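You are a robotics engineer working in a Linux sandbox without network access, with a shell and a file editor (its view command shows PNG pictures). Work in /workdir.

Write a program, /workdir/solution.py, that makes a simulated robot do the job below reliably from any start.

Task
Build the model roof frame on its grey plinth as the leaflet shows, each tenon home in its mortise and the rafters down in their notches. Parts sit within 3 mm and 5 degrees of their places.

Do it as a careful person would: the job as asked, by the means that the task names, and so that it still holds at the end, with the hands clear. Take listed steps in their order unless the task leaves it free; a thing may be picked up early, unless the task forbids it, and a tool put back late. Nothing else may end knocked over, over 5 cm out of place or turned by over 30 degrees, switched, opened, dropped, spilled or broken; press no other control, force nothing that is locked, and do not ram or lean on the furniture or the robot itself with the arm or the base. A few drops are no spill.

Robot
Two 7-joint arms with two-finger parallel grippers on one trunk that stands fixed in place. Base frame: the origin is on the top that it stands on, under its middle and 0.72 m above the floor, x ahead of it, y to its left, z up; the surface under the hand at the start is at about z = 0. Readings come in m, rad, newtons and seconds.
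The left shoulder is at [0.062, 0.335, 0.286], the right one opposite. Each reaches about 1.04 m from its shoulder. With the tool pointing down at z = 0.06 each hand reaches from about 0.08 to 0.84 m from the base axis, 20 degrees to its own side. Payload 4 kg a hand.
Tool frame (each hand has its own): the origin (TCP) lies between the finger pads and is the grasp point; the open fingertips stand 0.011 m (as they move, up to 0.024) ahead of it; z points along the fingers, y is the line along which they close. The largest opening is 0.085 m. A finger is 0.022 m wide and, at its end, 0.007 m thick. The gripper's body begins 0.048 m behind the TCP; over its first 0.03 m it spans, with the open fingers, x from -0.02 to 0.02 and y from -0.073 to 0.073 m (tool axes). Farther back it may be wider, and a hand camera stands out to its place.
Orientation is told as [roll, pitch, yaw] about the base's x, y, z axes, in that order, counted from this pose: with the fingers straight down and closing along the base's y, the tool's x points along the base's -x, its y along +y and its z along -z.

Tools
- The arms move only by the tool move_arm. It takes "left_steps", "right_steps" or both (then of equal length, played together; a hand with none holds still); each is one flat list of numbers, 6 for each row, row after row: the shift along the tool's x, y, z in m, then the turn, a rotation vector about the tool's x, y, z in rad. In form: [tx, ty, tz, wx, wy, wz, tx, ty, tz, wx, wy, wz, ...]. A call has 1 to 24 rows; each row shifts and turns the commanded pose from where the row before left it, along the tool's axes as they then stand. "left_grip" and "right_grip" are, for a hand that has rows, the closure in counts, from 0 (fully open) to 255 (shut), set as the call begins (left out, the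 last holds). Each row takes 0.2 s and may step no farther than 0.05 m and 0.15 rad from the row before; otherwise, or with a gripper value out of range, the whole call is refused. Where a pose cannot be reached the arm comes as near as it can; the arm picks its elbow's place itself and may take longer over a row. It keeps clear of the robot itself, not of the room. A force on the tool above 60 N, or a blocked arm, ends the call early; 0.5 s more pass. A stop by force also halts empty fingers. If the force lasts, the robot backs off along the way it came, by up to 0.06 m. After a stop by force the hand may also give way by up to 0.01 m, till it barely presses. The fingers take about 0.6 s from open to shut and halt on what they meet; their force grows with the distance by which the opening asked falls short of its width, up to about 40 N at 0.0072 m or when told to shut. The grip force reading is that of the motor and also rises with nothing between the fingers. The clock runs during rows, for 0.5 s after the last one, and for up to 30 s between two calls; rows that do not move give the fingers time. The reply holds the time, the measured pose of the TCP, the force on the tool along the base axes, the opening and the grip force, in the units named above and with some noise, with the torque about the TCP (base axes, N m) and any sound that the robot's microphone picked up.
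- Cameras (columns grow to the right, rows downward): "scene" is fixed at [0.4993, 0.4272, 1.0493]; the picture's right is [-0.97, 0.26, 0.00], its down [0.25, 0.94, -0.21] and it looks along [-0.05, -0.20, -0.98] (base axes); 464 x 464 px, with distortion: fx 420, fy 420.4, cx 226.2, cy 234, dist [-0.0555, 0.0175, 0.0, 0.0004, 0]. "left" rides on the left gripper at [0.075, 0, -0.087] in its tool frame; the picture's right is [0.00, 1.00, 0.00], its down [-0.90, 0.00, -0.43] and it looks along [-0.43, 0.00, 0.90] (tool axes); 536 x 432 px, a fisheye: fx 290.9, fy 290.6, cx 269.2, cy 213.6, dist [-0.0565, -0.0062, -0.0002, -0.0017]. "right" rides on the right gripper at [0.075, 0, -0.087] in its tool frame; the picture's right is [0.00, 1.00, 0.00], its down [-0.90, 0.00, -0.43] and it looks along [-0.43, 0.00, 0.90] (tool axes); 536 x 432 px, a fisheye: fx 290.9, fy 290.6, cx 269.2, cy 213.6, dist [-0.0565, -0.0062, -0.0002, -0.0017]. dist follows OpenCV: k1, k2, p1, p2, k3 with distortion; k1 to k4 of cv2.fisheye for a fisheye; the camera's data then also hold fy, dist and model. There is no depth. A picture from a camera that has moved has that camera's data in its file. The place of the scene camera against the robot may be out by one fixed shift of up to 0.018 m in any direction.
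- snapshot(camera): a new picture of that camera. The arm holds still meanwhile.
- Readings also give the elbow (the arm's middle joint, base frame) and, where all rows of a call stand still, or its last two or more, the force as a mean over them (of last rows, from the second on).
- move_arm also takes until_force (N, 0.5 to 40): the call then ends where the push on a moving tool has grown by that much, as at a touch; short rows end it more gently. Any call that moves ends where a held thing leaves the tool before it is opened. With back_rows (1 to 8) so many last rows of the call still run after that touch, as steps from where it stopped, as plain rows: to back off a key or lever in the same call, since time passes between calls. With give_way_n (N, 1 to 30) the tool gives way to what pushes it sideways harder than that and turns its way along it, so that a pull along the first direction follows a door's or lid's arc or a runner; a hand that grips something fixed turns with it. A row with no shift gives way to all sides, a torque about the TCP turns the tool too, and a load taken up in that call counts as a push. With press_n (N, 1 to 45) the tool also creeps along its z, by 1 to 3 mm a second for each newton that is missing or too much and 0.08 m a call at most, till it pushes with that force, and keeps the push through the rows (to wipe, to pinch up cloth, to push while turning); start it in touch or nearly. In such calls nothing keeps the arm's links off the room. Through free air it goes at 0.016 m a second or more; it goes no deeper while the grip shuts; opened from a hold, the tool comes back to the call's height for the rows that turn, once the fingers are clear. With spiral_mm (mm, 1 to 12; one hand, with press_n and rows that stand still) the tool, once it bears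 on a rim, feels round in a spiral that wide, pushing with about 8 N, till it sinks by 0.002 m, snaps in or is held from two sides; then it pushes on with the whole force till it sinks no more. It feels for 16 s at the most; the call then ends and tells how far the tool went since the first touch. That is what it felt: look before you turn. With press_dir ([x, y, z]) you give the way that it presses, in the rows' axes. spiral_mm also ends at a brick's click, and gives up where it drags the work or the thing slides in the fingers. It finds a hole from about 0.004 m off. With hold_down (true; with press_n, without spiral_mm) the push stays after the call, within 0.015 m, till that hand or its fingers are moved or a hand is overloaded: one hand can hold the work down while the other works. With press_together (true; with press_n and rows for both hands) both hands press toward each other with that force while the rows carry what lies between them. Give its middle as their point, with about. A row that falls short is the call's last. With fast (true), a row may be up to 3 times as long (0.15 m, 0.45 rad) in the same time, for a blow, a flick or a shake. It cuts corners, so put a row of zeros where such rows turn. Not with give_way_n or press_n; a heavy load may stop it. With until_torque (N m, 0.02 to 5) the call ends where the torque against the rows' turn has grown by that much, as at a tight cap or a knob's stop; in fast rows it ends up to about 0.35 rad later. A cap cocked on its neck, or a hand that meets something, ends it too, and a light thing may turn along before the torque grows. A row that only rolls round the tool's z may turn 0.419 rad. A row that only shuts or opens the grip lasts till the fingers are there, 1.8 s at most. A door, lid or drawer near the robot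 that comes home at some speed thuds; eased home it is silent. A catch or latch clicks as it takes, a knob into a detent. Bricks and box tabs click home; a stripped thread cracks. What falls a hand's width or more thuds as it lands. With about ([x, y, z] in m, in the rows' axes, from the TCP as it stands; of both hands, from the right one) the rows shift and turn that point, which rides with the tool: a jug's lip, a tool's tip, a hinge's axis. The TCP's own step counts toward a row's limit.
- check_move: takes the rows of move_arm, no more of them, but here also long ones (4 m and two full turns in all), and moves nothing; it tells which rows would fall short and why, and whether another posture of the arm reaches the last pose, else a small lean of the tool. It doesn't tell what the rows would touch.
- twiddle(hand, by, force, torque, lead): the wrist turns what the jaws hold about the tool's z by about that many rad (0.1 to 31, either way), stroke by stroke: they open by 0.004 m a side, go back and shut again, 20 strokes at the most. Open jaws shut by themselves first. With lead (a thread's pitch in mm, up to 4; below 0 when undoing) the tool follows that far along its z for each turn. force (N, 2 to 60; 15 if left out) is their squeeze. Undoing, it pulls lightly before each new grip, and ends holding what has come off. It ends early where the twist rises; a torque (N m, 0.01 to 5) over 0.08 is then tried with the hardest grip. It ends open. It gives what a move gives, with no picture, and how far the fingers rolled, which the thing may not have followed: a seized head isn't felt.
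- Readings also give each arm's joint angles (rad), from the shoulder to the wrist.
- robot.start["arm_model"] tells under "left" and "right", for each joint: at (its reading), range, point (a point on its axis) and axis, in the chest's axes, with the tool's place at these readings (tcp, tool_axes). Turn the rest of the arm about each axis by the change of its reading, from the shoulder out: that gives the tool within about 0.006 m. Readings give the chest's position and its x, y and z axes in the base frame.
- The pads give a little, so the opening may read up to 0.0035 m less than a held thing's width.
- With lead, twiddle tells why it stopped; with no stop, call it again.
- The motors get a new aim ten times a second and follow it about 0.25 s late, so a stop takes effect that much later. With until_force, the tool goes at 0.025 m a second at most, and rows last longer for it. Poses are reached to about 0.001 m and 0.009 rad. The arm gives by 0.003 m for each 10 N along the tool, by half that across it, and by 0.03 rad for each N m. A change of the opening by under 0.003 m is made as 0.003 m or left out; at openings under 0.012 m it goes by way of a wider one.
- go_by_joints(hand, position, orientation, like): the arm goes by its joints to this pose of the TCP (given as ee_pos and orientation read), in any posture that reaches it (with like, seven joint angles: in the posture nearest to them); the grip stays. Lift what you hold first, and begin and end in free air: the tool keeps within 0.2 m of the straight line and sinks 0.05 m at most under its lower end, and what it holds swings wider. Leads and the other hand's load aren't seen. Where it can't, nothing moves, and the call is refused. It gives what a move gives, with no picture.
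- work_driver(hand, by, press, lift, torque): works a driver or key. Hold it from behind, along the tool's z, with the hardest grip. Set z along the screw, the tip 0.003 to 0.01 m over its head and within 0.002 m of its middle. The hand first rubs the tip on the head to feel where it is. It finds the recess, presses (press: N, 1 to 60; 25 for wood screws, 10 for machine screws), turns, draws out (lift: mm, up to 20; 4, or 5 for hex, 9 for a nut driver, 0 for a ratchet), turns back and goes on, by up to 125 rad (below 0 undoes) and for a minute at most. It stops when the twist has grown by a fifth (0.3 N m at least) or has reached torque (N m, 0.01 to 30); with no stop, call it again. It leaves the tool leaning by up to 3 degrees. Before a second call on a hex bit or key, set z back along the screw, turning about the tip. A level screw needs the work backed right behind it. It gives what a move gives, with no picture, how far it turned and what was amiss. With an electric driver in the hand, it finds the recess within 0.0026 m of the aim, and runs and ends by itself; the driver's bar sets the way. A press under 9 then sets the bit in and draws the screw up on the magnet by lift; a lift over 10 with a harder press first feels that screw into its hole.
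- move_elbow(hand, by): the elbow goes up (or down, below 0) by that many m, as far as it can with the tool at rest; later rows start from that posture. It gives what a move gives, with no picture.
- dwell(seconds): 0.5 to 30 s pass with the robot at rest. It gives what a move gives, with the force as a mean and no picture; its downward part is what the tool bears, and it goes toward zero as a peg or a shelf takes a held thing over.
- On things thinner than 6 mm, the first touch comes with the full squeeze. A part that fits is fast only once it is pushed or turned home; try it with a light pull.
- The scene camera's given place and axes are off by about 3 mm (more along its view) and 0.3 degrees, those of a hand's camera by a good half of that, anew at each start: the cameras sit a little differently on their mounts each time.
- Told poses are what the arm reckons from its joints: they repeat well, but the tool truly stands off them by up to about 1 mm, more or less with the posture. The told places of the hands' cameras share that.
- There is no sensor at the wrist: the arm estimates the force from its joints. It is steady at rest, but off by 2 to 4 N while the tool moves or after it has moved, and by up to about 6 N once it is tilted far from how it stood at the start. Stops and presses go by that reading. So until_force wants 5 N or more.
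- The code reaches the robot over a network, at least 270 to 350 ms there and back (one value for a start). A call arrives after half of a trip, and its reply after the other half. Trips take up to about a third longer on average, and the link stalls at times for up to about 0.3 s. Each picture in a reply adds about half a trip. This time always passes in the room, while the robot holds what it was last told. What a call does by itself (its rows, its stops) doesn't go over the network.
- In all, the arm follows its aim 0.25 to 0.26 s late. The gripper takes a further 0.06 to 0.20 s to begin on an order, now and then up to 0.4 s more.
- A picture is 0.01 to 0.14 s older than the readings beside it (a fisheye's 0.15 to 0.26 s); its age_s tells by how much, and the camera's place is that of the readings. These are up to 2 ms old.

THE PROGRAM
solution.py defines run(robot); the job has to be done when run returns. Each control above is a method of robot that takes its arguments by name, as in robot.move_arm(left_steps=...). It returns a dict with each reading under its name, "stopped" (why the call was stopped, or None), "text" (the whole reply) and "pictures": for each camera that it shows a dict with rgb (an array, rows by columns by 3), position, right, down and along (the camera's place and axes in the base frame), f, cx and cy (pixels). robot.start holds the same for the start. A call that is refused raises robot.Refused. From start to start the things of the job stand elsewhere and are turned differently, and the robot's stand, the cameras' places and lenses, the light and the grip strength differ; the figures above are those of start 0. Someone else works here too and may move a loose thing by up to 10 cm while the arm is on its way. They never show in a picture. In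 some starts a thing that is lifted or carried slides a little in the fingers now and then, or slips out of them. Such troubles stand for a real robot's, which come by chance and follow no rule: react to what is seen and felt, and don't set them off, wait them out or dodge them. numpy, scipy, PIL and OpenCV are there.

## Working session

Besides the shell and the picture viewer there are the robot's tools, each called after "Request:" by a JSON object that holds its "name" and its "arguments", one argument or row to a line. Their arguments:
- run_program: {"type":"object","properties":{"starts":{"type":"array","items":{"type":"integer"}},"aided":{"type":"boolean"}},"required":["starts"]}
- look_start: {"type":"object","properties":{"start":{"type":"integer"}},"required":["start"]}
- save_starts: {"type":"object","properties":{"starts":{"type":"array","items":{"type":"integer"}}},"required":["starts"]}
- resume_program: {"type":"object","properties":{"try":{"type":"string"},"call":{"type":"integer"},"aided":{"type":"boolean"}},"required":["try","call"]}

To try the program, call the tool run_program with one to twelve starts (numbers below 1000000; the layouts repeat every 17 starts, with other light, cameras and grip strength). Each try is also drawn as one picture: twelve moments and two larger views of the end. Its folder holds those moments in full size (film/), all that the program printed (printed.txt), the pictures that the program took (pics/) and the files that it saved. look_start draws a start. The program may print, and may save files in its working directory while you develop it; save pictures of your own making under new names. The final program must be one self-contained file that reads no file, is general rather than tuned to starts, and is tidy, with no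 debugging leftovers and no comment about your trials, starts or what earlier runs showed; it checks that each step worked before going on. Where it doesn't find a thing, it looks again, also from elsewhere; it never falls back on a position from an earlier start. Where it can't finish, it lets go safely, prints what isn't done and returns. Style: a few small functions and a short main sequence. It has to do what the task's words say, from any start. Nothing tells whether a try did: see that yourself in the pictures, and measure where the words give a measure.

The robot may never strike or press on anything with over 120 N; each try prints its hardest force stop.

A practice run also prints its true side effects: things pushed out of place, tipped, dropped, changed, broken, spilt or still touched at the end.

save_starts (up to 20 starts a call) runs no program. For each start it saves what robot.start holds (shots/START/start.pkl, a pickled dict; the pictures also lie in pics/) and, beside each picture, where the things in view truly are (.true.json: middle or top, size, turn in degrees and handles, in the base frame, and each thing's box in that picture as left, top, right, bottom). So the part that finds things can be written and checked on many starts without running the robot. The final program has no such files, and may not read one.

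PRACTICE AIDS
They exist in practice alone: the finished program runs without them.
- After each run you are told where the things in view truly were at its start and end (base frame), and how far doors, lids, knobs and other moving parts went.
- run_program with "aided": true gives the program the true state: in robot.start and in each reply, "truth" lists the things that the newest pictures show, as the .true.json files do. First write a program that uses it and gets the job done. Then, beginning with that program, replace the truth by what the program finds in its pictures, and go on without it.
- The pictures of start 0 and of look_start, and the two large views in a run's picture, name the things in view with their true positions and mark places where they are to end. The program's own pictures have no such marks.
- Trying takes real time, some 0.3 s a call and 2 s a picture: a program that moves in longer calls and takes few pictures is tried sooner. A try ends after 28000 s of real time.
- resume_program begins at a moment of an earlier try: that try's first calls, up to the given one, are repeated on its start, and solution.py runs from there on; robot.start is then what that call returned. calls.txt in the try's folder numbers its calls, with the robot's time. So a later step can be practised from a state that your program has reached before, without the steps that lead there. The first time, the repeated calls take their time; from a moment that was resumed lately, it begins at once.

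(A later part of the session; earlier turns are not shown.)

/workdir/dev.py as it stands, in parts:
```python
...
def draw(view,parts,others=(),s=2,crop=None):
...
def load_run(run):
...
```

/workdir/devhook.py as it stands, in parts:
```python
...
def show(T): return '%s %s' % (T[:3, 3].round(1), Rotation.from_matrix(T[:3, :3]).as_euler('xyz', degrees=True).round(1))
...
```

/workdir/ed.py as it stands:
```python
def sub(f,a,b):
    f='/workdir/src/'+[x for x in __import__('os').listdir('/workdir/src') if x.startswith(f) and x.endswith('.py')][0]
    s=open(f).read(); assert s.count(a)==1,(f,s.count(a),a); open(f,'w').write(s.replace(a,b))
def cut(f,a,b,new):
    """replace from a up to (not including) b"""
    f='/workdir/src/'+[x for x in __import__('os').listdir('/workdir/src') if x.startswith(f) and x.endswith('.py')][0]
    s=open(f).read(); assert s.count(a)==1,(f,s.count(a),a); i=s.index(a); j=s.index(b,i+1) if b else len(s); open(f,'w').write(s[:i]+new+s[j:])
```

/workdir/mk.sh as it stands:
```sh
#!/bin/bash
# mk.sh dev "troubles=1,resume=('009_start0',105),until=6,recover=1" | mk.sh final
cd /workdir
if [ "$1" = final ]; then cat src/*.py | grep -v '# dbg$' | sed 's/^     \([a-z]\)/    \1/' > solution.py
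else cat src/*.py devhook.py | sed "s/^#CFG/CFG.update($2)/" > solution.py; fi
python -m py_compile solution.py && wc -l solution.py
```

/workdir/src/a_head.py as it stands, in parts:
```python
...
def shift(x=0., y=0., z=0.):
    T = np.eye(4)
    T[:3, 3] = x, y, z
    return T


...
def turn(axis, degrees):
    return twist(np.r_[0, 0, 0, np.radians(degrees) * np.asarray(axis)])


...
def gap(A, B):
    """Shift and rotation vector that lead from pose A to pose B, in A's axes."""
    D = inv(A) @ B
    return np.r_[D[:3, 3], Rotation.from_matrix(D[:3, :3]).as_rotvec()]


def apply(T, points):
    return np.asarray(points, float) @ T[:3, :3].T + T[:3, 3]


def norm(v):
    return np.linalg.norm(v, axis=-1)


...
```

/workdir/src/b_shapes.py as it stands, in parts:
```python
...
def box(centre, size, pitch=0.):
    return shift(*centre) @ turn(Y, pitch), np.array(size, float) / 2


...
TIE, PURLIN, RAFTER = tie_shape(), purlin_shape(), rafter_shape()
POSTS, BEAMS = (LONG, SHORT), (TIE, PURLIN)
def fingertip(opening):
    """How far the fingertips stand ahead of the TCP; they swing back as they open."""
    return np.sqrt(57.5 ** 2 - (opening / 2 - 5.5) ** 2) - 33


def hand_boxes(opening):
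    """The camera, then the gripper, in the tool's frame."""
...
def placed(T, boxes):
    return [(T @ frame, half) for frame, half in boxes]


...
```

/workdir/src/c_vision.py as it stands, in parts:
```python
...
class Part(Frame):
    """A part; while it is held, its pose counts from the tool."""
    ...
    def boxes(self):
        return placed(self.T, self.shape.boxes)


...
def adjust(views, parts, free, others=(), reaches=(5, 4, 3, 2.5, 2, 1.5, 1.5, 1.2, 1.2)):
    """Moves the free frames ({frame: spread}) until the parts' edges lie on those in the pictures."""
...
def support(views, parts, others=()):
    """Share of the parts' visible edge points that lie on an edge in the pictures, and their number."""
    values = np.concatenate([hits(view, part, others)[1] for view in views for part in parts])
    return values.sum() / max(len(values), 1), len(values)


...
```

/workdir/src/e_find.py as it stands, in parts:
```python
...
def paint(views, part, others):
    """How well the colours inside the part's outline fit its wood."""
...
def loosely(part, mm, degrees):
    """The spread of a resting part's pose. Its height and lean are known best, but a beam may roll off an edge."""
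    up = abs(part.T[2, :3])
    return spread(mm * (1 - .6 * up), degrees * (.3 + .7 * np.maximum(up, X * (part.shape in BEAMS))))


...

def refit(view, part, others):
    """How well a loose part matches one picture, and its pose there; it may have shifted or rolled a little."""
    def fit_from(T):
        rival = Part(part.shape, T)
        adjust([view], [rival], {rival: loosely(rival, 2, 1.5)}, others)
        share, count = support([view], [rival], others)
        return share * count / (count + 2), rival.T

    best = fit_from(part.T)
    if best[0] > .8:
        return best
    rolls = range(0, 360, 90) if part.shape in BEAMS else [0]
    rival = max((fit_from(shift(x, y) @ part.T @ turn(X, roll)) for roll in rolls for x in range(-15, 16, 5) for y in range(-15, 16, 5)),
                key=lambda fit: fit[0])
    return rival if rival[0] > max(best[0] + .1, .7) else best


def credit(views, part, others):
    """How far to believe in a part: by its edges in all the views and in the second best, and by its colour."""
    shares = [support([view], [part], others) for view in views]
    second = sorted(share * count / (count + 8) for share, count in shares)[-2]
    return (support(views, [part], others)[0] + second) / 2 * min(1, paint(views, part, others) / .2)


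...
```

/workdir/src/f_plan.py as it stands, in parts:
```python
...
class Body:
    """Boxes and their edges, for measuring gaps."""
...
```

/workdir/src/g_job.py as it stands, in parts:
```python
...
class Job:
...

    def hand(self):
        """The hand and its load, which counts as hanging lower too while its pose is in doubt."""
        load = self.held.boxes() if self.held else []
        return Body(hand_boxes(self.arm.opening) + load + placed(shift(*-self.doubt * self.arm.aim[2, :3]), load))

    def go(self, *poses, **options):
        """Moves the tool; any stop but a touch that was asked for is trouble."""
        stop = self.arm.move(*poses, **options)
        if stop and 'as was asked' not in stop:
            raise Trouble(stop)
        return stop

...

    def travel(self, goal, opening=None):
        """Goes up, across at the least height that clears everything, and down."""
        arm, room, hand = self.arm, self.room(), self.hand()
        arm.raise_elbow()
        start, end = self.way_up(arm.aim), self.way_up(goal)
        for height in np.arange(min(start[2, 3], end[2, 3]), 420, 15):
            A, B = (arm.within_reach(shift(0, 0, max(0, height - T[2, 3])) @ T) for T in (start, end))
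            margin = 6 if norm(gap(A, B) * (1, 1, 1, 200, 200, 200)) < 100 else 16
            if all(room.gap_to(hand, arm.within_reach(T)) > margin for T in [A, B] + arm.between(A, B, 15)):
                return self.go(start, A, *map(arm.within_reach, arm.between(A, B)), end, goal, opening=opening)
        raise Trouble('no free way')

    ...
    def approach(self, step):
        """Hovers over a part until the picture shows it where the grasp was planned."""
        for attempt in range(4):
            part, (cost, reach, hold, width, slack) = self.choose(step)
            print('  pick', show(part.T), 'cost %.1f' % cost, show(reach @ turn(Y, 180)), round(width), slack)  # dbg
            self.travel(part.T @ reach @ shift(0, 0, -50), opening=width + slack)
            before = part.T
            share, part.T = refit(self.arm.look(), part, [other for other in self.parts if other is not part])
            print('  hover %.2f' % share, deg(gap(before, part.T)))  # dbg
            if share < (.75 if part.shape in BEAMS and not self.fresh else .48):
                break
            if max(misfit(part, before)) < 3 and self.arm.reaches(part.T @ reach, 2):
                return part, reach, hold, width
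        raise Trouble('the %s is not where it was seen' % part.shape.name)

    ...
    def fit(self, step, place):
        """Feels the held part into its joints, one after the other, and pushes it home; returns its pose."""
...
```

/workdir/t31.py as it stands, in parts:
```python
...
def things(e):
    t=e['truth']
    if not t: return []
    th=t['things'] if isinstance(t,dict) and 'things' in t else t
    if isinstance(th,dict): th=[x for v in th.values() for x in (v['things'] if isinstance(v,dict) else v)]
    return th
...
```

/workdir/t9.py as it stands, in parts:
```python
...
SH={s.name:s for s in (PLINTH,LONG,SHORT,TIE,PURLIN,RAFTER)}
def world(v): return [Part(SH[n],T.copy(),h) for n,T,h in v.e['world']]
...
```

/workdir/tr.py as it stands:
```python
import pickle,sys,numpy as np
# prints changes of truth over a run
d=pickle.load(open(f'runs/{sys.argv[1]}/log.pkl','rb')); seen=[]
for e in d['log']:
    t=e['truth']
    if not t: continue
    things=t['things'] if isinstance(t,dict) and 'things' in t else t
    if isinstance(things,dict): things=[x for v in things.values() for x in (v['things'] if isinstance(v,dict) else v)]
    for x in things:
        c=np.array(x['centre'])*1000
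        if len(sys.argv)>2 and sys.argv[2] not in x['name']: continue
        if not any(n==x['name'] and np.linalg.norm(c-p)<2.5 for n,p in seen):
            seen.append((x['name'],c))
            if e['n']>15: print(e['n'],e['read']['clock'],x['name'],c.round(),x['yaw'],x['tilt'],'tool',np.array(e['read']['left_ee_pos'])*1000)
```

```bash
cd /workdir; grep -v -E '^  seated|^    [0-9]+ \[|carriers|mouths|gripped' runs/020_start38/debug.txt | grep -A14 Trouble | cut -c1-190
```

```text
Trouble: emulated slip at [0.3966, 0.2519, 0.138]
STEP 1 long post call 47 clock 114.0 real 215
    feel 50 [0.46 0.41 0.38 0.4 ] [-2.03  0.32 -9.71  0.45  0.87 -0.08]
  elbow 26.139414192518302 [ -4.  47. -46.  47.  32.  95.  55.]
  elbow 9.03941419251828 [  2.  43. -28.  47.  18.  92.  61.] [ 0.17 -0.04  0.22 -0.11  0.15 -0.17]
survey 68 1 r0.85(210,160,67,t0) r0.84(164,163,67,t0) r0.83(302,156,67,t0) r0.81(256,158,67,t0) l0.77(190,291,68,t0) l0.74(238,289,67,t0) n0.89(702,239,16,t1) n0.87(886,150,7,t2) n0.85(740,1
STEP 1 long post call 68 clock 149.9 real 303
    feel 69 [0.47 0.44 0.44 0.47] [-1.41 -0.23  1.34 -0.13  0.11 -0.02]
  destination 88.6 [653.1 123.9  64.5] [ 0.   0.  -2.9] hold [ 3.6 -0.  30.4] [  0.   -9.9 180. ]
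    feel 71 [0.5  0.46 0.46 0.44] [-1.41 -0.3   1.16 -0.18  0.14 -0.02]
  down [-0.32  1.63 20.99 -0.11 -0.03  0.27] [-0.9 -0.6 -0.2]
  lies [653.1 123.9  64.5] [ 0.   0.  -2.9]
STEP 1 long post call 74 clock 187.0 real 356
  pick [238.4 289.1  68. ] [-0.2  0.2 -4.8] cost 4.0 [ 6.2 -0.  29.4] [  0. -20. 180.] 18 12
  hover 0.74 [-0.16 -0.69 -0.15  0.31 -0.04  1.18]
--
Trouble: emulated slip at [0.2375, 0.3114, 0.2229]
STEP 9 short post call 253 clock 537.6 real 1018
survey 272 9 r0.86(302,155,67,t0) r0.85(257,158,67,t0) r0.81(211,160,67,t0) r0.80(164,161,67,t0) n0.86(886,150,8,t1) s0.78(188,276,30,t89)
STEP 9 short post call 272 clock 570.6 real 1089
  pick [188.1 276.9  30.9] [ 89.1  -2.  103.3] cost 17.0 [ 0.  17.4 34.7] [-0. 40. 90.] 18 5.5
  hover 0.88 [-0.26  0.22 -0.53  0.57  0.18 -0.14]
    feel 279 [0.85 0.78 0.78 0.85] [-0.32  0.02  1.66  0.07 -0.04 -0.03]
  destination 2.7 [401.5 179.8 143.2] [-0.2  0.  -2.8] hold [-0.  16.9 33.3] [-0.  39.9 90. ]
STEP 10 notched beam call 288 clock 631.5 real 1157
  pick [886.4 150.4   8.2] [ 0.5 -0.2 68.8] cost 15.0 [-0.  -2.6 23.7] [ 0. 25. 90.] 67 5.5
  elbow 86.60900250345401 [-62.  43. -77. 114.   3.  48.  82.]
  elbow 8.609002503454008 [-38.  23. -33. 115. -33.  57. 120.] [-0.72 -0.07  0.24 -0.03 -0.01 -0.12]
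  hover 0.90 [-1.17  0.05  0.26 -0.08  0.27 -0.39]
    feel 296 [0.84 0.84 0.84 0.84] [-0.64 -0.28 -0.14 -0.24 -0.62 -0.17]
  destination 37.3 [736.5 189.8  17. ] [ 0.   0.  87.1] hold [ 0.3 -2.  22.8] [ 0.3 24.2 90.2]
Trouble: emulated slip at [0.8133, 0.1681, 0.0557]
STEP 10 notched beam call 299 clock 665.1 real 1199
survey 318 10 r0.84(302,155,66,t0) r0.82(256,158,66,t0) r0.81(210,160,66,t0) r0.79(164,161,67,t0) n0.89(810,169,16,t0)
STEP 10 notched beam call 318 clock 697.4 real 1247
  pick [810.6 169.   16.6] [ 0.1  0.2 77.4] cost 11.0 [-0.   3.2 20.2] [-9.  0.  0.] 20 12
  hover 0.87 [-0.34  0.36  0.55  0.16 -0.39  0.17]
    feel 326 [0.85 0.69 0.69 0.85] [-0.06 -0.31  1.6  -0.12  0.17 -0.13]
  destination 36.6 [542.4 311.6  17. ] [  0.    0.  177.1] hold [ 0.  -0.3 18.4] [0.1 0.2 0.1]
  down [ 0.03  0.16  0.49 -0.06 -0.06 -0.02] [-1.7 -0.7 -0.1]
  lies [542.4 311.6  17. ] [  0.    0.  177.1]
STEP 10 notched beam call 331 clock 743.4 real 1315
  pick [542.4 311.6  17. ] [  0.    0.  177.1] cost -0.1 [-0.  0. 19.] [ 0. -0.  0.] 18 12
  hover 0.96 [ 0.09 -0.07  0.26 -0.   -0.21  0.  ]
  destination 0.0 [486.  175.2 177.3] [ -0.1   0.  177.2] hold [ 0.3 -0.1 18.9] [0.  0.5 0.1]
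STEP 11 rafter pair call 353 clock 781.3 real 1419
--
Trouble: emulated slip at [0.3029, 0.1517, 0.1541]
STEP 11 rafter pair call 363 clock 804.1 real 1466
  elbow 24.297837114581398 [ -2.  47. -42.  56.  29.  86.  52.]
  elbow 7.397837114581421 [  4.  43. -24.  57.  17.  83.  58.] [ 0.27 -0.46 -0.29  0.07  0.08  0.09]
survey 383 11 r0.86(256,158,67,t0) r0.84(302,155,67,t0) r0.83(211,160,67,t0) r0.78(164,161,67,t0)
STEP 11 rafter pair call 383 clock 838.3 real 1516
  pick [302.9 155.7  67.6] [ 0.1 -0.2 87.2] cost 2.0 [-4.2  0.  62.6] [  0. -10.   0.] 12 12
  hover 0.96 [ 0.36 -0.08  0.14 -0.01 -0.18  0.15]
    feel 390 [0.81 0.6  0.6  0.81] [-1.77 -0.27  1.26 -0.12  0.66 -0.2 ]
  destination 14.4 [598.1 170.  151.1] [  0.   -0.1 -92.8] hold [-2.2 -0.3 61.3] [ 0.1 -9.3  0.2]
    feel 393 [0.61 0.61 0.6  0.58] [ 0.51  0.21  0.06  0.11 -0.2   0.06]
STEP 12 rafter pair call 406 clock 894.5 real 1654
  pick [257.  158.1  67.5] [-0.   0.1 87.3] cost 0.0 [-0.  0. 63.] [ 0. -0.  0.] 12 12
  hover 0.94 [ 0.65  0.09 -0.1  -0.12 -0.46 -0.04]
  destination 2.4 [526.2 173.5 151.1] [-0.   0.1 87.2] hold [-0.1 -0.3 62.8] [ 0.2 -0.2 -0. ]
```

```bash
cd /workdir; cat > e2.py <<'EOF'
from ed import *
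cut('g','    def hand(self):','    def go(','''    def hand(self):
        """The hand as one solid, and its load, which counts as hanging lower too while its pose is in doubt."""
        opening, load = self.arm.opening, self.held.boxes() if self.held else []
        between = box((0, 0, fingertip(opening) - 40), (22, opening, 80))
        return Body(hand_boxes(opening) + [between] + load + placed(shift(*-self.doubt * self.arm.aim[2, :3]), load))

''')
sub('g','def travel(self, goal, opening=None):','def travel(self, goal):')
sub('g','''margin = 6 if norm(gap(A, B) * (1, 1, 1, 200, 200, 200)) < 100 else 16
''','''margin = 6 if norm(gap(A, B) * (1, 1, 1, 200, 200, 200)) < 100 else 25
''')
sub('g','''return self.go(start, A, *map(arm.within_reach, arm.between(A, B)), end, goal, opening=opening)''','''return self.go(start, A, A, *map(arm.within_reach, arm.between(A, B)), B, end, goal)''')
sub('g','''            self.travel(part.T @ reach @ shift(0, 0, -50), opening=width + slack)
''','''            self.go(self.arm.aim, opening=width + slack)
            self.travel(part.T @ reach @ shift(0, 0, -50))
''')
EOF
python e2.py; cat > t39.py <<'EOF'
from t31 import *
d,arm,V=load_run('020_start40')
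v=[v for v in V if v.e['n'] in (135,136)][0]; W=world(v); arm.mount.T=v.e['mount']
p=min(W[1:],key=lambda p:norm(p.T[:3,3]-apply(v.T,(0,0,60)))); O=[q for q in W if q is not p]
print(show(p.T),[ (np.array(x['centre'])*1000,x['tilt'],x['yaw']) for x in things(v.e) if 'tie' in x['name']])
a=Part(TIE,shift(0,2.7)@p.T); adjust([v],[a],{a:loosely(a,2,1.5)},O); print(show(a.T),support([v],[a],O))
s,T=refit(v,p,O); b=Part(TIE,T); print(s,show(T))
cv2.imwrite('v/a.png',np.hstack([draw(v,[q],O,2,(130,40,400,400)) for q in (a,b)]))
EOF
python t39.py
```

```text
[448.   315.25  17.  ] [  0.   0. 180.] [(array([620., 322.,  17.]), 0, -90.0), (array([448., 317.,  17.]), 0, 90.0)]
[447.77 317.78  16.9 ] [  0.32  -0.17 179.6 ] (np.float32(1.0), 118)
0.74317926 [448.8  330.35  16.91] [ 90.01   0.09 179.72]
```

View /workdir/v/a.png

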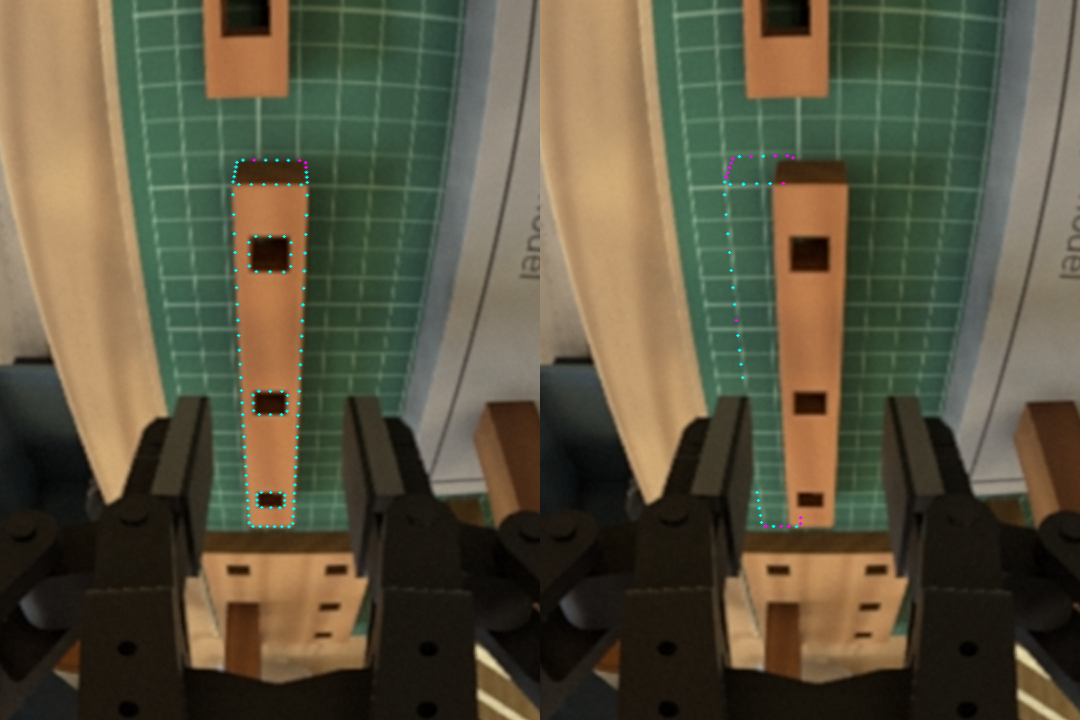

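```bash
cd /workdir; cat > e3.py <<'EOF'
from ed import *
cut('e','def refit(','def credit','''def refit(view, part, others):
    """How well a loose part matches one picture, and its pose there; it may have shifted or rolled a little."""
    def fit_from(T, *wide):
        rival = Part(part.shape, T)
        adjust([view], [rival], {rival: loosely(rival, 2, 1.5)}, others, (*wide, 5, 4, 3, 2.5, 2, 1.5, 1.2, 1.2))
        share, count = support([view], [rival], others)
        return share * count / (count + 2) * min(1, paint([view], rival, others) / .2), rival.T

    best = fit_from(part.T)
    if best[0] > .8:
        return best
    rolls, shifts = range(0, 360, 90) if part.shape in BEAMS else [0], range(-15, 16, 5)
    rivals = [fit_from(shift(x, y) @ part.T @ turn(X, roll), 9, 7) for roll in rolls for x in shifts for y in shifts]
    rival = max(rivals, key=lambda fit: fit[0])
    return rival if rival[0] > max(best[0] + .1, .7) else best


''')
EOF
python e3.py; cat > t40.py <<'EOF'
from t31 import *
import re
rng=np.random.default_rng(1)
for run in sys.argv[1:]:
    d,arm,V=load_run(run); out=[]
    for i,v in enumerate(V[:-1]):
        if not v.e['world'] or not V[i+1].e['world']: continue
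        W=world(v)
        if W[-1].held or not V[i+1].e['world'][-1][2]: continue
        arm.mount.T=v.e['mount']; arm.mount.white=pickle.load(open(f'runs/{run}/saves.pkl','rb'))['saves'].popitem()[1]['white']
        sh=SH[V[i+1].e['world'][-1][0]]
        p=min([q for q in W if q.shape is sh],key=lambda p:norm(p.T[:3,3]-apply(v.T,(0,0,70)))); O=[q for q in W if q is not p]
        s,T=refit(v,p,O); pa=paint([v],Part(sh,T),O)
        q=Part(sh,shift(*rng.uniform(-8,8,2))@T@turn(Z,rng.normal()*1.5)); t=time.time(); s2,T2=refit(v,q,O)
        out.append('%s%.2f/%.2f/%.2f/%.1f'%(sh.name[0],s,pa,s2,norm((T2-T)[:3,3])))
    print(run,' '.join(out))
EOF
(python t40.py 020_start40 017_start52 017_start24 > /tmp/o1 &  python t40.py 020_start38 017_start37 017_start25 > /tmp/o2; wait); cat /tmp/o1 /tmp/o2
```

```text
020_start40 l0.74/0.52/0.75/0.4 l0.78/0.38/0.81/0.1 l0.87/0.72/0.87/0.3 l0.68/0.40/0.21/8.8 l0.82/0.27/0.82/0.2 t0.94/0.74/0.95/0.5 t0.98/0.70/0.98/0.1 t0.98/0.66/0.98/0.3 n0.97/0.47/0.97/0.0 n0.94/0.81/0.98/0.3 n0.97/0.70/0.97/0.1 n0.92/0.71/0.92/0.0 s0.78/0.24/0.80/0.4 s0.82/0.31/0.84/0.3 s0.66/0.34/0.31/6.5 n0.81/0.54/0.81/0.1
017_start52 l0.91/0.58/0.92/0.2 l0.80/0.75/0.80/0.3 l0.80/0.67/0.81/0.2 l0.84/0.51/0.86/0.4 t0.98/0.70/0.98/0.0 t0.83/0.82/0.80/1.0 t0.97/0.74/0.95/3.2 t0.98/0.64/0.98/0.0 n0.95/0.56/0.95/0.1 n0.93/0.54/0.93/0.0 n0.96/0.48/0.96/0.2 s0.75/0.41/0.80/0.2 s0.85/0.40/0.82/0.9 n0.83/0.61/0.87/1.1 n0.99/0.68/0.99/0.0 r0.93/0.87/0.93/0.3 r0.95/0.80/0.95/0.0 r0.97/0.85/0.94/0.2 r0.98/0.74/0.98/0.1
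017_start24 l0.72/0.84/0.73/0.2 l0.60/0.83/0.22/5.4 l0.63/0.82/0.13/5.4 l0.78/0.77/0.79/0.1 t0.98/0.66/0.98/0.0 t0.97/0.69/0.28/7.0 n0.94/0.54/0.85/1.5 n0.93/0.53/0.97/0.4 s0.67/0.67/0.47/3.4 s0.76/0.62/0.77/0.1 n0.80/0.62/0.81/0.1 n0.94/0.37/0.96/0.1 n0.99/0.76/0.99/0.0 r0.92/0.68/0.92/0.7 r0.98/0.59/0.94/1.0 r0.98/0.62/0.96/0.4 r0.98/0.63/0.98/0.3
020_start38 l0.65/0.64/0.11/7.3 l0.76/0.55/0.74/0.0 l0.74/0.48/0.75/0.1 l0.85/0.64/0.19/8.8 l0.85/0.32/0.87/0.5 t0.95/0.87/0.97/0.1 t0.98/0.70/0.98/0.1 t0.95/0.71/0.95/0.1 n0.95/0.47/0.96/0.3 n0.96/0.51/0.95/0.0 s0.76/0.31/0.76/0.5 s0.77/0.27/0.87/0.9 s0.88/0.38/0.86/0.1 n0.89/0.62/0.94/0.0 n0.87/0.66/0.86/0.0 n0.96/0.70/0.96/0.0 r0.96/0.77/0.96/0.5 r0.96/0.74/0.96/0.7 r0.94/0.72/0.94/0.1 r0.98/0.72/0.98/0.2 r0.94/0.77/0.94/0.0
017_start37 l0.67/0.85/0.19/6.9 l0.68/0.85/0.18/5.5 l0.66/0.77/0.43/4.1 l0.76/0.79/0.77/0.1 t0.98/0.67/0.98/0.0 t0.98/0.67/0.98/0.3 n0.92/0.42/0.94/0.2 n0.92/0.54/0.92/0.0 n0.99/0.71/0.99/0.0 s0.73/0.68/0.78/0.5 s0.78/0.66/0.77/0.4 n0.83/0.66/0.86/0.7 n0.96/0.28/0.98/0.0 n0.99/0.72/0.99/0.0 r0.87/0.44/0.89/0.4 r0.93/0.34/0.93/0.2 r0.94/0.32/0.94/0.6 r0.96/0.35/0.98/0.1
017_start25 l0.84/0.73/0.85/0.1 l0.80/0.67/0.78/0.4 l0.76/0.68/0.76/0.1 l0.79/0.54/0.82/0.3 t0.98/0.70/0.98/0.0 t0.98/0.61/0.98/0.0 n0.91/0.51/0.91/0.1 n0.97/0.50/0.97/0.0 s0.86/0.37/0.84/0.5 s0.80/0.46/0.80/0.0 n0.97/0.59/0.97/0.1 n0.98/0.50/0.98/0.1 r0.96/0.84/0.96/0.1 r0.98/0.84/0.88/3.1 r0.98/0.86/0.80/5.9 r0.96/0.87/0.96/0.4
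```

```bash
cd /workdir; cat > e4.py <<'EOF'
from ed import *
cut('e','def refit(','def credit','''def refit(view, part, others):
    """How well a loose part matches one picture, and its pose there; it may have shifted or rolled a little."""
    def fit_from(T, *wide):
        rival = Part(part.shape, T)
        adjust([view], [rival], {rival: loosely(rival, 2, 1.5)}, others, (*wide, 5, 4, 3, 2.5, 2, 1.5, 1.2, 1.2))
        share, count = support([view], [rival], others)
        return share * count / (count + 2), rival.T

    best = fit_from(part.T)
    if best[0] > .8:
        return best
    rolls, shifts = range(0, 360, 90) if part.shape in BEAMS else [0], range(-15, 16, 5)
    rivals = [fit_from(shift(x, y) @ part.T @ turn(X, roll), 9, 7) for roll in rolls for x in shifts for y in shifts]
    rivals = [(share, T) for share, T in rivals
              if share > max(best[0] + .1, .7) and paint([view], Part(part.shape, T), others) > .15]
    return max([best] + rivals, key=lambda fit: fit[0])


''')
EOF
python e4.py; python t39.py; ./mk.sh dev "troubles=10,random=[(0,1,2,3),(4,5,6,7,10),(8,9),(11,12,13,14)],seed=1"
```

```text
[448.   315.25  17.  ] [  0.   0. 180.] [(array([620., 322.,  17.]), 0, -90.0), (array([448., 317.,  17.]), 0, 90.0)]
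[447.77 317.78  16.9 ] [  0.32  -0.17 179.6 ] (np.float32(1.0), 118)
1551 solution.py
Traceback (most recent call last):
  File "/workdir/t39.py", line 7, in <module>
    s,T=refit(v,p,O); b=Part(TIE,T); print(s,show(T))
        ~~~~~^^^^^^^
  File "/workdir/src/e_find.py", line 314, in refit
    if share > max(best[0] + .1, .7) and paint([view], Part(part.shape, T), others) > .15]
                                         ~~~~~^^^^^^^^^^^^^^^^^^^^^^^^^^^^^^^^^^^^^
  File "/workdir/src/e_find.py", line 249, in paint
    values += list(likeness(view, view.sample(uv), part.shape))
                   ~~~~~~~~^^^^^^^^^^^^^^^^^^^^^^^^^^^^^^^^^^^
  File "/workdir/src/e_find.py", line 22, in likeness
    r, g, b = np.moveaxis(np.log((rgb + 2) / view.mount.white), -1, 0)
                                             ^^^^^^^^^^^^^^^^
AttributeError: 'Frame' object has no attribute 'white'
```

Request:
{"name": "run_program", "arguments": {
  "starts": [46,47],
  "aided": true
}}

```text
start 46: the program ran to its end; ended at 1097 s after 389 calls; force stops 0; side effects: roof post1 on the floor; picture: runs/021_start46/film.png
truly, at the start (base frame, m): model plinth middle [0.479, 0.179, 0.02], turned -180.0 degrees; long model post middle [0.274, 0.28, 0.067], turned -180.0 degrees; long model post middle [0.226, 0.28, 0.067], turned -180.0 degrees; long model post middle [0.178, 0.279, 0.067], turned -180.0 degrees; long model post middle [0.274, 0.328, 0.067], turned -180.0 degrees; model tie beam middle [0.587, 0.373, 0.009], turned -94.0 degrees; short model post middle [0.226, 0.328, 0.048], turned -180.0 degrees; model tie beam middle [0.373, 0.379, 0.009], turned 93.0 degrees; short model post middle [0.178, 0.327, 0.048], turned -180.0 degrees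; notched model beam middle [0.684, 0.205, 0.017], turned -90.0 degrees; notched model beam middle [0.904, 0.193, 0.008], turned -71.0 degrees; notched model beam middle [0.78, 0.205, 0.017], turned -90.0 degrees; model rafter pair middle [0.297, 0.151, 0.067], turned -180.0 degrees; model rafter pair middle [0.251, 0.151, 0.067], turned -180.0 degrees; model rafter pair middle [0.205, 0.15, 0.067], turned -180.0 degrees; model rafter pair middle [0.159, 0.15, 0.067], turned -180.0 degrees
truly, at the end (base frame, m): model plinth middle [0.479, 0.179, 0.02], turned -180.0 degrees; long model post middle [0.564, 0.234, 0.076], turned -180.0 degrees; long model post middle [0.233, 1.171, -0.711], turned 46.0 degrees; long model post middle [0.394, 0.234, 0.076], turned -180.0 degrees; long model post middle [0.565, 0.125, 0.076], turned -180.0 degrees; model tie beam middle [0.587, 0.373, 0.009], turned -94.0 degrees; short model post middle [0.226, 0.328, 0.048], turned -180.0 degrees; model tie beam middle [0.374, 0.38, 0.009], turned -102.0 degrees; short model post middle [0.178, 0.327, 0.048], turned -180.0 degrees; notched model beam middle [0.684, 0.205, 0.017], turned -90.0 degrees; notched model beam middle [0.904, 0.193, 0.008], turned -71.0 degrees; notched model beam middle [0.78, 0.205, 0.017], turned -90.0 degrees; model rafter pair middle [0.297, 0.151, 0.067], turned -180.0 degrees; model rafter pair middle [0.251, 0.151, 0.067], turned -180.0 degrees; model rafter pair middle [0.205, 0.15, 0.067], turned -180.0 degrees; model rafter pair middle [0.159, 0.15, 0.067], turned -180.0 degrees
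drops {2: 10, 6: 10, 9: 3, 12: 5}
solution.py:1293: UserWarning: Gimbal lock detected. Setting third angle to zero since it is not possible to uniquely determine all angles.
  part, reach, hold, width = self.approach(step)
Trouble: emulated slip at [0.2862, 0.261, 0.1524]
Trouble: the long post is not where it was seen
Trouble: the long post is not where it was seen
Trouble: the long post is not where it was seen
Trouble: no long post that can be taken
Trouble: the long post is not where it was seen
aborted
real 2023 cpu 868 calls 389 pics 159

start 47: the program ran to its end; ended at 905 s after 391 calls; force stops 0; side effects: none; picture: runs/021_start47/film.png
truly, at the start (base frame, m): model plinth middle [0.496, 0.191, 0.02], turned 178.0 degrees; long model post middle [0.294, 0.298, 0.067], turned 178.0 degrees; long model post middle [0.246, 0.3, 0.067], turned 178.0 degrees; long model post middle [0.198, 0.301, 0.067], turned 178.0 degrees; long model post middle [0.296, 0.346, 0.067], turned 178.0 degrees; model tie beam middle [0.606, 0.297, 0.017], turned -90.0 degrees; short model post middle [0.248, 0.348, 0.048], turned 178.0 degrees; model tie beam middle [0.408, 0.331, 0.017], turned -92.0 degrees; short model post middle [0.2, 0.349, 0.048], turned 178.0 degrees; notched model beam middle [0.867, 0.25, 0.009], turned 92.0 degrees; notched model beam middle [0.746, 0.161, 0.017], turned 87.0 degrees; notched model beam middle [0.798, 0.207, 0.017], turned -92.0 degrees; model rafter pair middle [0.313, 0.169, 0.067], turned 178.0 degrees; model rafter pair middle [0.267, 0.17, 0.067], turned 178.0 degrees; model rafter pair middle [0.221, 0.172, 0.067], turned 178.0 degrees; model rafter pair middle [0.175, 0.173, 0.067], turned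 178.0 degrees
truly, at the end (base frame, m): model plinth middle [0.496, 0.191, 0.02], turned 178.0 degrees; long model post middle [0.583, 0.243, 0.076], turned -92.0 degrees; long model post middle [0.413, 0.248, 0.076], turned 178.0 degrees; long model post middle [0.41, 0.138, 0.076], turned 178.0 degrees; long model post middle [0.579, 0.133, 0.076], turned 178.0 degrees; model tie beam middle [0.411, 0.193, 0.109], turned 178.0 degrees; short model post middle [0.581, 0.188, 0.143], turned 88.0 degrees; model tie beam middle [0.581, 0.188, 0.109], turned 178.0 degrees; short model post middle [0.542, 0.195, 0.04], turned 63.0 degrees; notched model beam middle [0.867, 0.25, 0.009], turned 92.0 degrees; notched model beam middle [0.494, 0.136, 0.125], turned 178.0 degrees; notched model beam middle [0.498, 0.245, 0.125], turned -2.0 degrees; model rafter pair middle [0.313, 0.169, 0.067], turned 178.0 degrees; model rafter pair middle [0.267, 0.17, 0.067], turned 178.0 degrees; model rafter pair middle [0.221, 0.172, 0.067], turned 178.0 degrees; model rafter pair middle [0.175, 0.173, 0.067], turned 178.0 degrees
drops {0: 13, 10: 15, 9: 17, 12: 5}
Trouble: emulated slip at [0.585, 0.2441, 0.1676]
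Trouble: emulated slip at [0.4192, 0.1941, 0.1999]
Trouble: no short post that can be taken
Trouble: no short post that can be taken
Trouble: no short post that can be taken
Trouble: no short post that can be taken
aborted
real 1659 cpu 495 calls 391 pics 151
```

```bash
cd /workdir; grep -v -E '^  seated|^    [0-9]+ \[|carriers|mouths' runs/021_start46/debug.txt | cut -c1-200 | sed -n '14,60p'; python tr.py 021_start46 long | head -40
```

```text
STEP 2 long post call 56 clock 121.6 real 237
  pick [225.5 279.4  67.6] [ 0.3 -0.1 89.2] cost 4.0 [-0.  -6.2 29.4] [  0. -20.  90.] 18 12
  hover 0.72 [-0.72 -0.32  0.24 -0.22  0.05  0.82]
  gripped 18.0 [-0.29 -0.23  0.71  0.17  0.16 -0.2 ] [0.1 0.6 1.5]
    feel 64 [0.78 0.76 0.76 0.78] [ 1.1  -0.4  -0.87 -0.51 -0.33  0.11]
  destination 0.0 [393.9 233.7  76.6] [-0.   0.1  0.1] hold [ 0.4 -8.  30.4] [  0.6 -20.5  89.9]
Trouble: emulated slip at [0.2862, 0.261, 0.1524]
STEP 2 long post call 67 clock 143.9 real 271
    feel 70 [0.31 0.19 0.22 0.22] [-4.38  0.38  6.39  0.52 10.09 -0.03]
  elbow 42.51368715900446 [ -8.  49. -57.  49.  39.  97.  49.]
  elbow 6.513687159004462 [  2.  42. -23.  50.  15.  91.  61.] [ 0.58  0.73 -0.41 -0.    0.07  0.08]
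survey 88 2 r0.85(204,149,67,t0) r0.85(296,150,67,t0) r0.82(158,149,67,t0) r0.80(250,150,67,t0) n0.95(684,204,17,t3) n0.90(903,192,7,t1) n0.88(780,204,16,t1) t0.81(372,378,8,t91) t0.78(586,372,8,t92) 
STEP 2 long post call 88 clock 178.0 real 372
    feel 89 [0.33 0.24 0.24 0.17] [-14.47  -0.12  -9.89  -0.22   3.94   0.11]
  destination 86.6 [416.  318.   64.5] [  0.   0. 180.] hold [-0.  -6.7 30. ] [  0.  -20.2  90. ]
    feel 91 [0.32 0.14 0.14 0.14] [10.97 -0.13 -4.65  0.15  0.42 -0.11]
  down [-0.5  -0.18 44.59 -0.28  0.   -0.01] [ 0.  -1.1  1.7]
  !! 94 224.4 ['heard: thud, thud, thud, thud'] [-32.  20. -19. 111. -16.  56. -67.] 0.0187 [0.4165, 0.3336, 0.1926]
  lies [416.  318.   64.5] [  0.   0. 180.]
STEP 2 long post call 94 clock 224.4 real 441
  pick [416.  318.   64.5] [  0.   0. 180.] cost 0.0 [-0.   0.  30.5] [ 0. -0.  0.] 18 12
  hover 0.31 [-1.08  0.39 -0.03  0.02 -0.02  0.18]
Trouble: the long post is not where it was seen
STEP 2 long post call 97 clock 231.6 real 452
  elbow 46.242026361563035 [ -3.  57. -53.  53.  42.  86.  44.]
  elbow 8.542026361563103 [  6.  50. -22.  53.  17.  79.  56.] [-0.24 -0.49 -0.41  0.19 -0.   -0.16]
survey 116 2 r0.85(296,150,67,t0) r0.85(250,150,67,t0) r0.79(204,150,67,t0) r0.77(158,149,67,t0) l0.80(177,279,66,t0) n0.97(684,204,17,t1) n0.91(780,204,16,t1) n0.85(903,192,8,t0) t0.91(373,379,9,t90)
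  elbow 20.18129118864863 [ -3.  53. -34.  53.  27.  81.  56.]
  elbow 8.281291188648652 [  2.  51. -22.  53.  17.  78.  61.] [ 0.24 -0.02  0.2  -0.07  0.   -0.2 ]
survey 134 2 r0.85(296,150,67,t0) r0.85(250,150,67,t0) r0.79(204,150,67,t0) r0.77(158,149,67,t0) l0.80(177,279,66,t0) n0.97(684,204,17,t1) n0.91(780,204,16,t1) n0.85(903,192,8,t0) t0.91(373,379,9,t90)
STEP 2 long post call 134 clock 317.6 real 640
  pick [564.3 355.6  20.2] [-90.3   5.3 -92.1] cost 25.0 [ -0.  -26.6  17.2] [ -0.  80. -90.] 18 12
  hover 0.30 [-0.01 -0.07 -0.09 -0.08 -0.18  0.01]
Trouble: the long post is not where it was seen
STEP 2 long post call 137 clock 353.6 real 670
  elbow 41.26762839392518 [ -7.  51. -49.  63.  37.  81.  44.]
  elbow 6.267628393925179 [  4.  44. -21.  64.  15.  74.  57.] [-0.13 -0.27 -0.37  0.08  0.15 -0.01]
survey 156 2 r0.87(250,150,67,t0) r0.85(296,150,67,t0) r0.82(204,150,67,t0) r0.79(158,149,67,t0) l0.72(177,279,66,t0) n0.94(684,204,17,t1) n0.92(780,204,16,t0) n0.89(904,192,7,t1) t0.85(373,379,9,t90)
STEP 2 long post call 156 clock 385.8 real 766
  pick [559.5 355.2  19.6] [-90.4   8.1 -92.2] cost 25.0 [ -0.  -26.6  17.2] [ -0.  80. -90.] 18 12
  hover 0.35 [-0.4   0.04 -0.29  0.03  0.35  0.  ]
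Trouble: the long post is not where it was seen
STEP 2 long post call 159 clock 422.2 real 799
  elbow 24.768030032284628 [  1.  56. -40.  47.  32.  85.  52.]
  elbow 10.768030032284628 [  6.  53. -23.  47.  18.  83.  58.] [ 0.66 -0.46  0.83  0.03  0.07 -0.1 ]
survey 178 2 r0.87(296,150,67,t0) r0.84(250,150,67,t0) r0.79(204,150,67,t0) r0.71(158,150,67,t1) l0.76(177,279,67,t1) n0.96(684,204,17,t1) n0.92(780,204,17,t1) n0.89(903,192,8,t0) t0.86(586,372,9,t91)
  elbow 25.761892903189505 [ -6.  50. -38.  62.  29.  77.  52.]
28 73.9 long model post [274. 279.  92.] 180.0 1 tool [277.1 279.  122.4]
30 79.8 long model post [565. 235. 101.] 180.0 0 tool [567.6 234.5 131. ]
32 82.7 long model post [564. 234.  82.] 180.0 0 tool [567.4 233.9 112. ]
34 85.1 long model post [564. 234.  76.] -180.0 0 tool [567.1 234.  106.3]
45 103.2 long model post [274. 327.  92.] -179.0 0 tool [279.5 326.6 121.5]
47 109.5 long model post [566. 125.  99.] -180.0 0 tool [571.  124.6 128.5]
49 112.4 long model post [566. 125.  87.] -180.0 0 tool [571.2 125.1 116.3]
51 115.3 long model post [565. 125.  81.] -180.0 0 tool [570.4 124.7 110.8]
53 117.7 long model post [565. 125.  76.] -180.0 0 tool [570.4 124.6 105.3]
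64 136.1 long model post [226. 279.  91.] 179.0 1 tool [232.1 278.4 122.6]
70 146.0 long model post [290. 260.  93.] 150.0 6 tool [286.4 260.5 167.6]
73 154.9 long model post [333. 378. 228.] -91.0 11 tool [333.7 352.2 298. ]
75 157.1 long model post [248. 262. 228.] -91.0 11 tool [248.2 236.4 298. ]
77 159.5 long model post [463. 272. 228.] -91.0 11 tool [464.3 246.1 297.8]
79 161.8 long model post [653. 252. 228.] -91.0 11 tool [653.6 225.8 298.3]
81 167.4 long model post [639. 192. 228.] 99.0 11 tool [634.  215.5 298.2]
84 172.0 long model post [439. 213. 228.] 99.0 11 tool [433.4 236.8 298.5]
86 175.5 long model post [309. 277. 228.] 179.0 11 tool [283.7 275.6 298.1]
88 178.0 long model post [311. 204. 228.] -136.0 11 tool [293.6 185.9 298.3]
91 216.5 long model post [416. 325.  80.] -91.0 9 tool [416.7 324.9 155.1]
97 231.6 long model post [ 233. 1171. -711.] 46.0 90 tool [416.1 318.1 145.3]
204 555.6 long model post [178. 279.  91.] -180.0 0 tool [187.9 278.3 120.5]
206 560.6 long model post [394. 234.  99.] -180.0 0 tool [402.9 233.9 129.3]
208 563.5 long model post [394. 234.  81.] -180.0 0 tool [403.3 233.2 111.6]
210 565.9 long model post [394. 234.  76.] -180.0 0 tool [403.3 233.3 105.5]
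```

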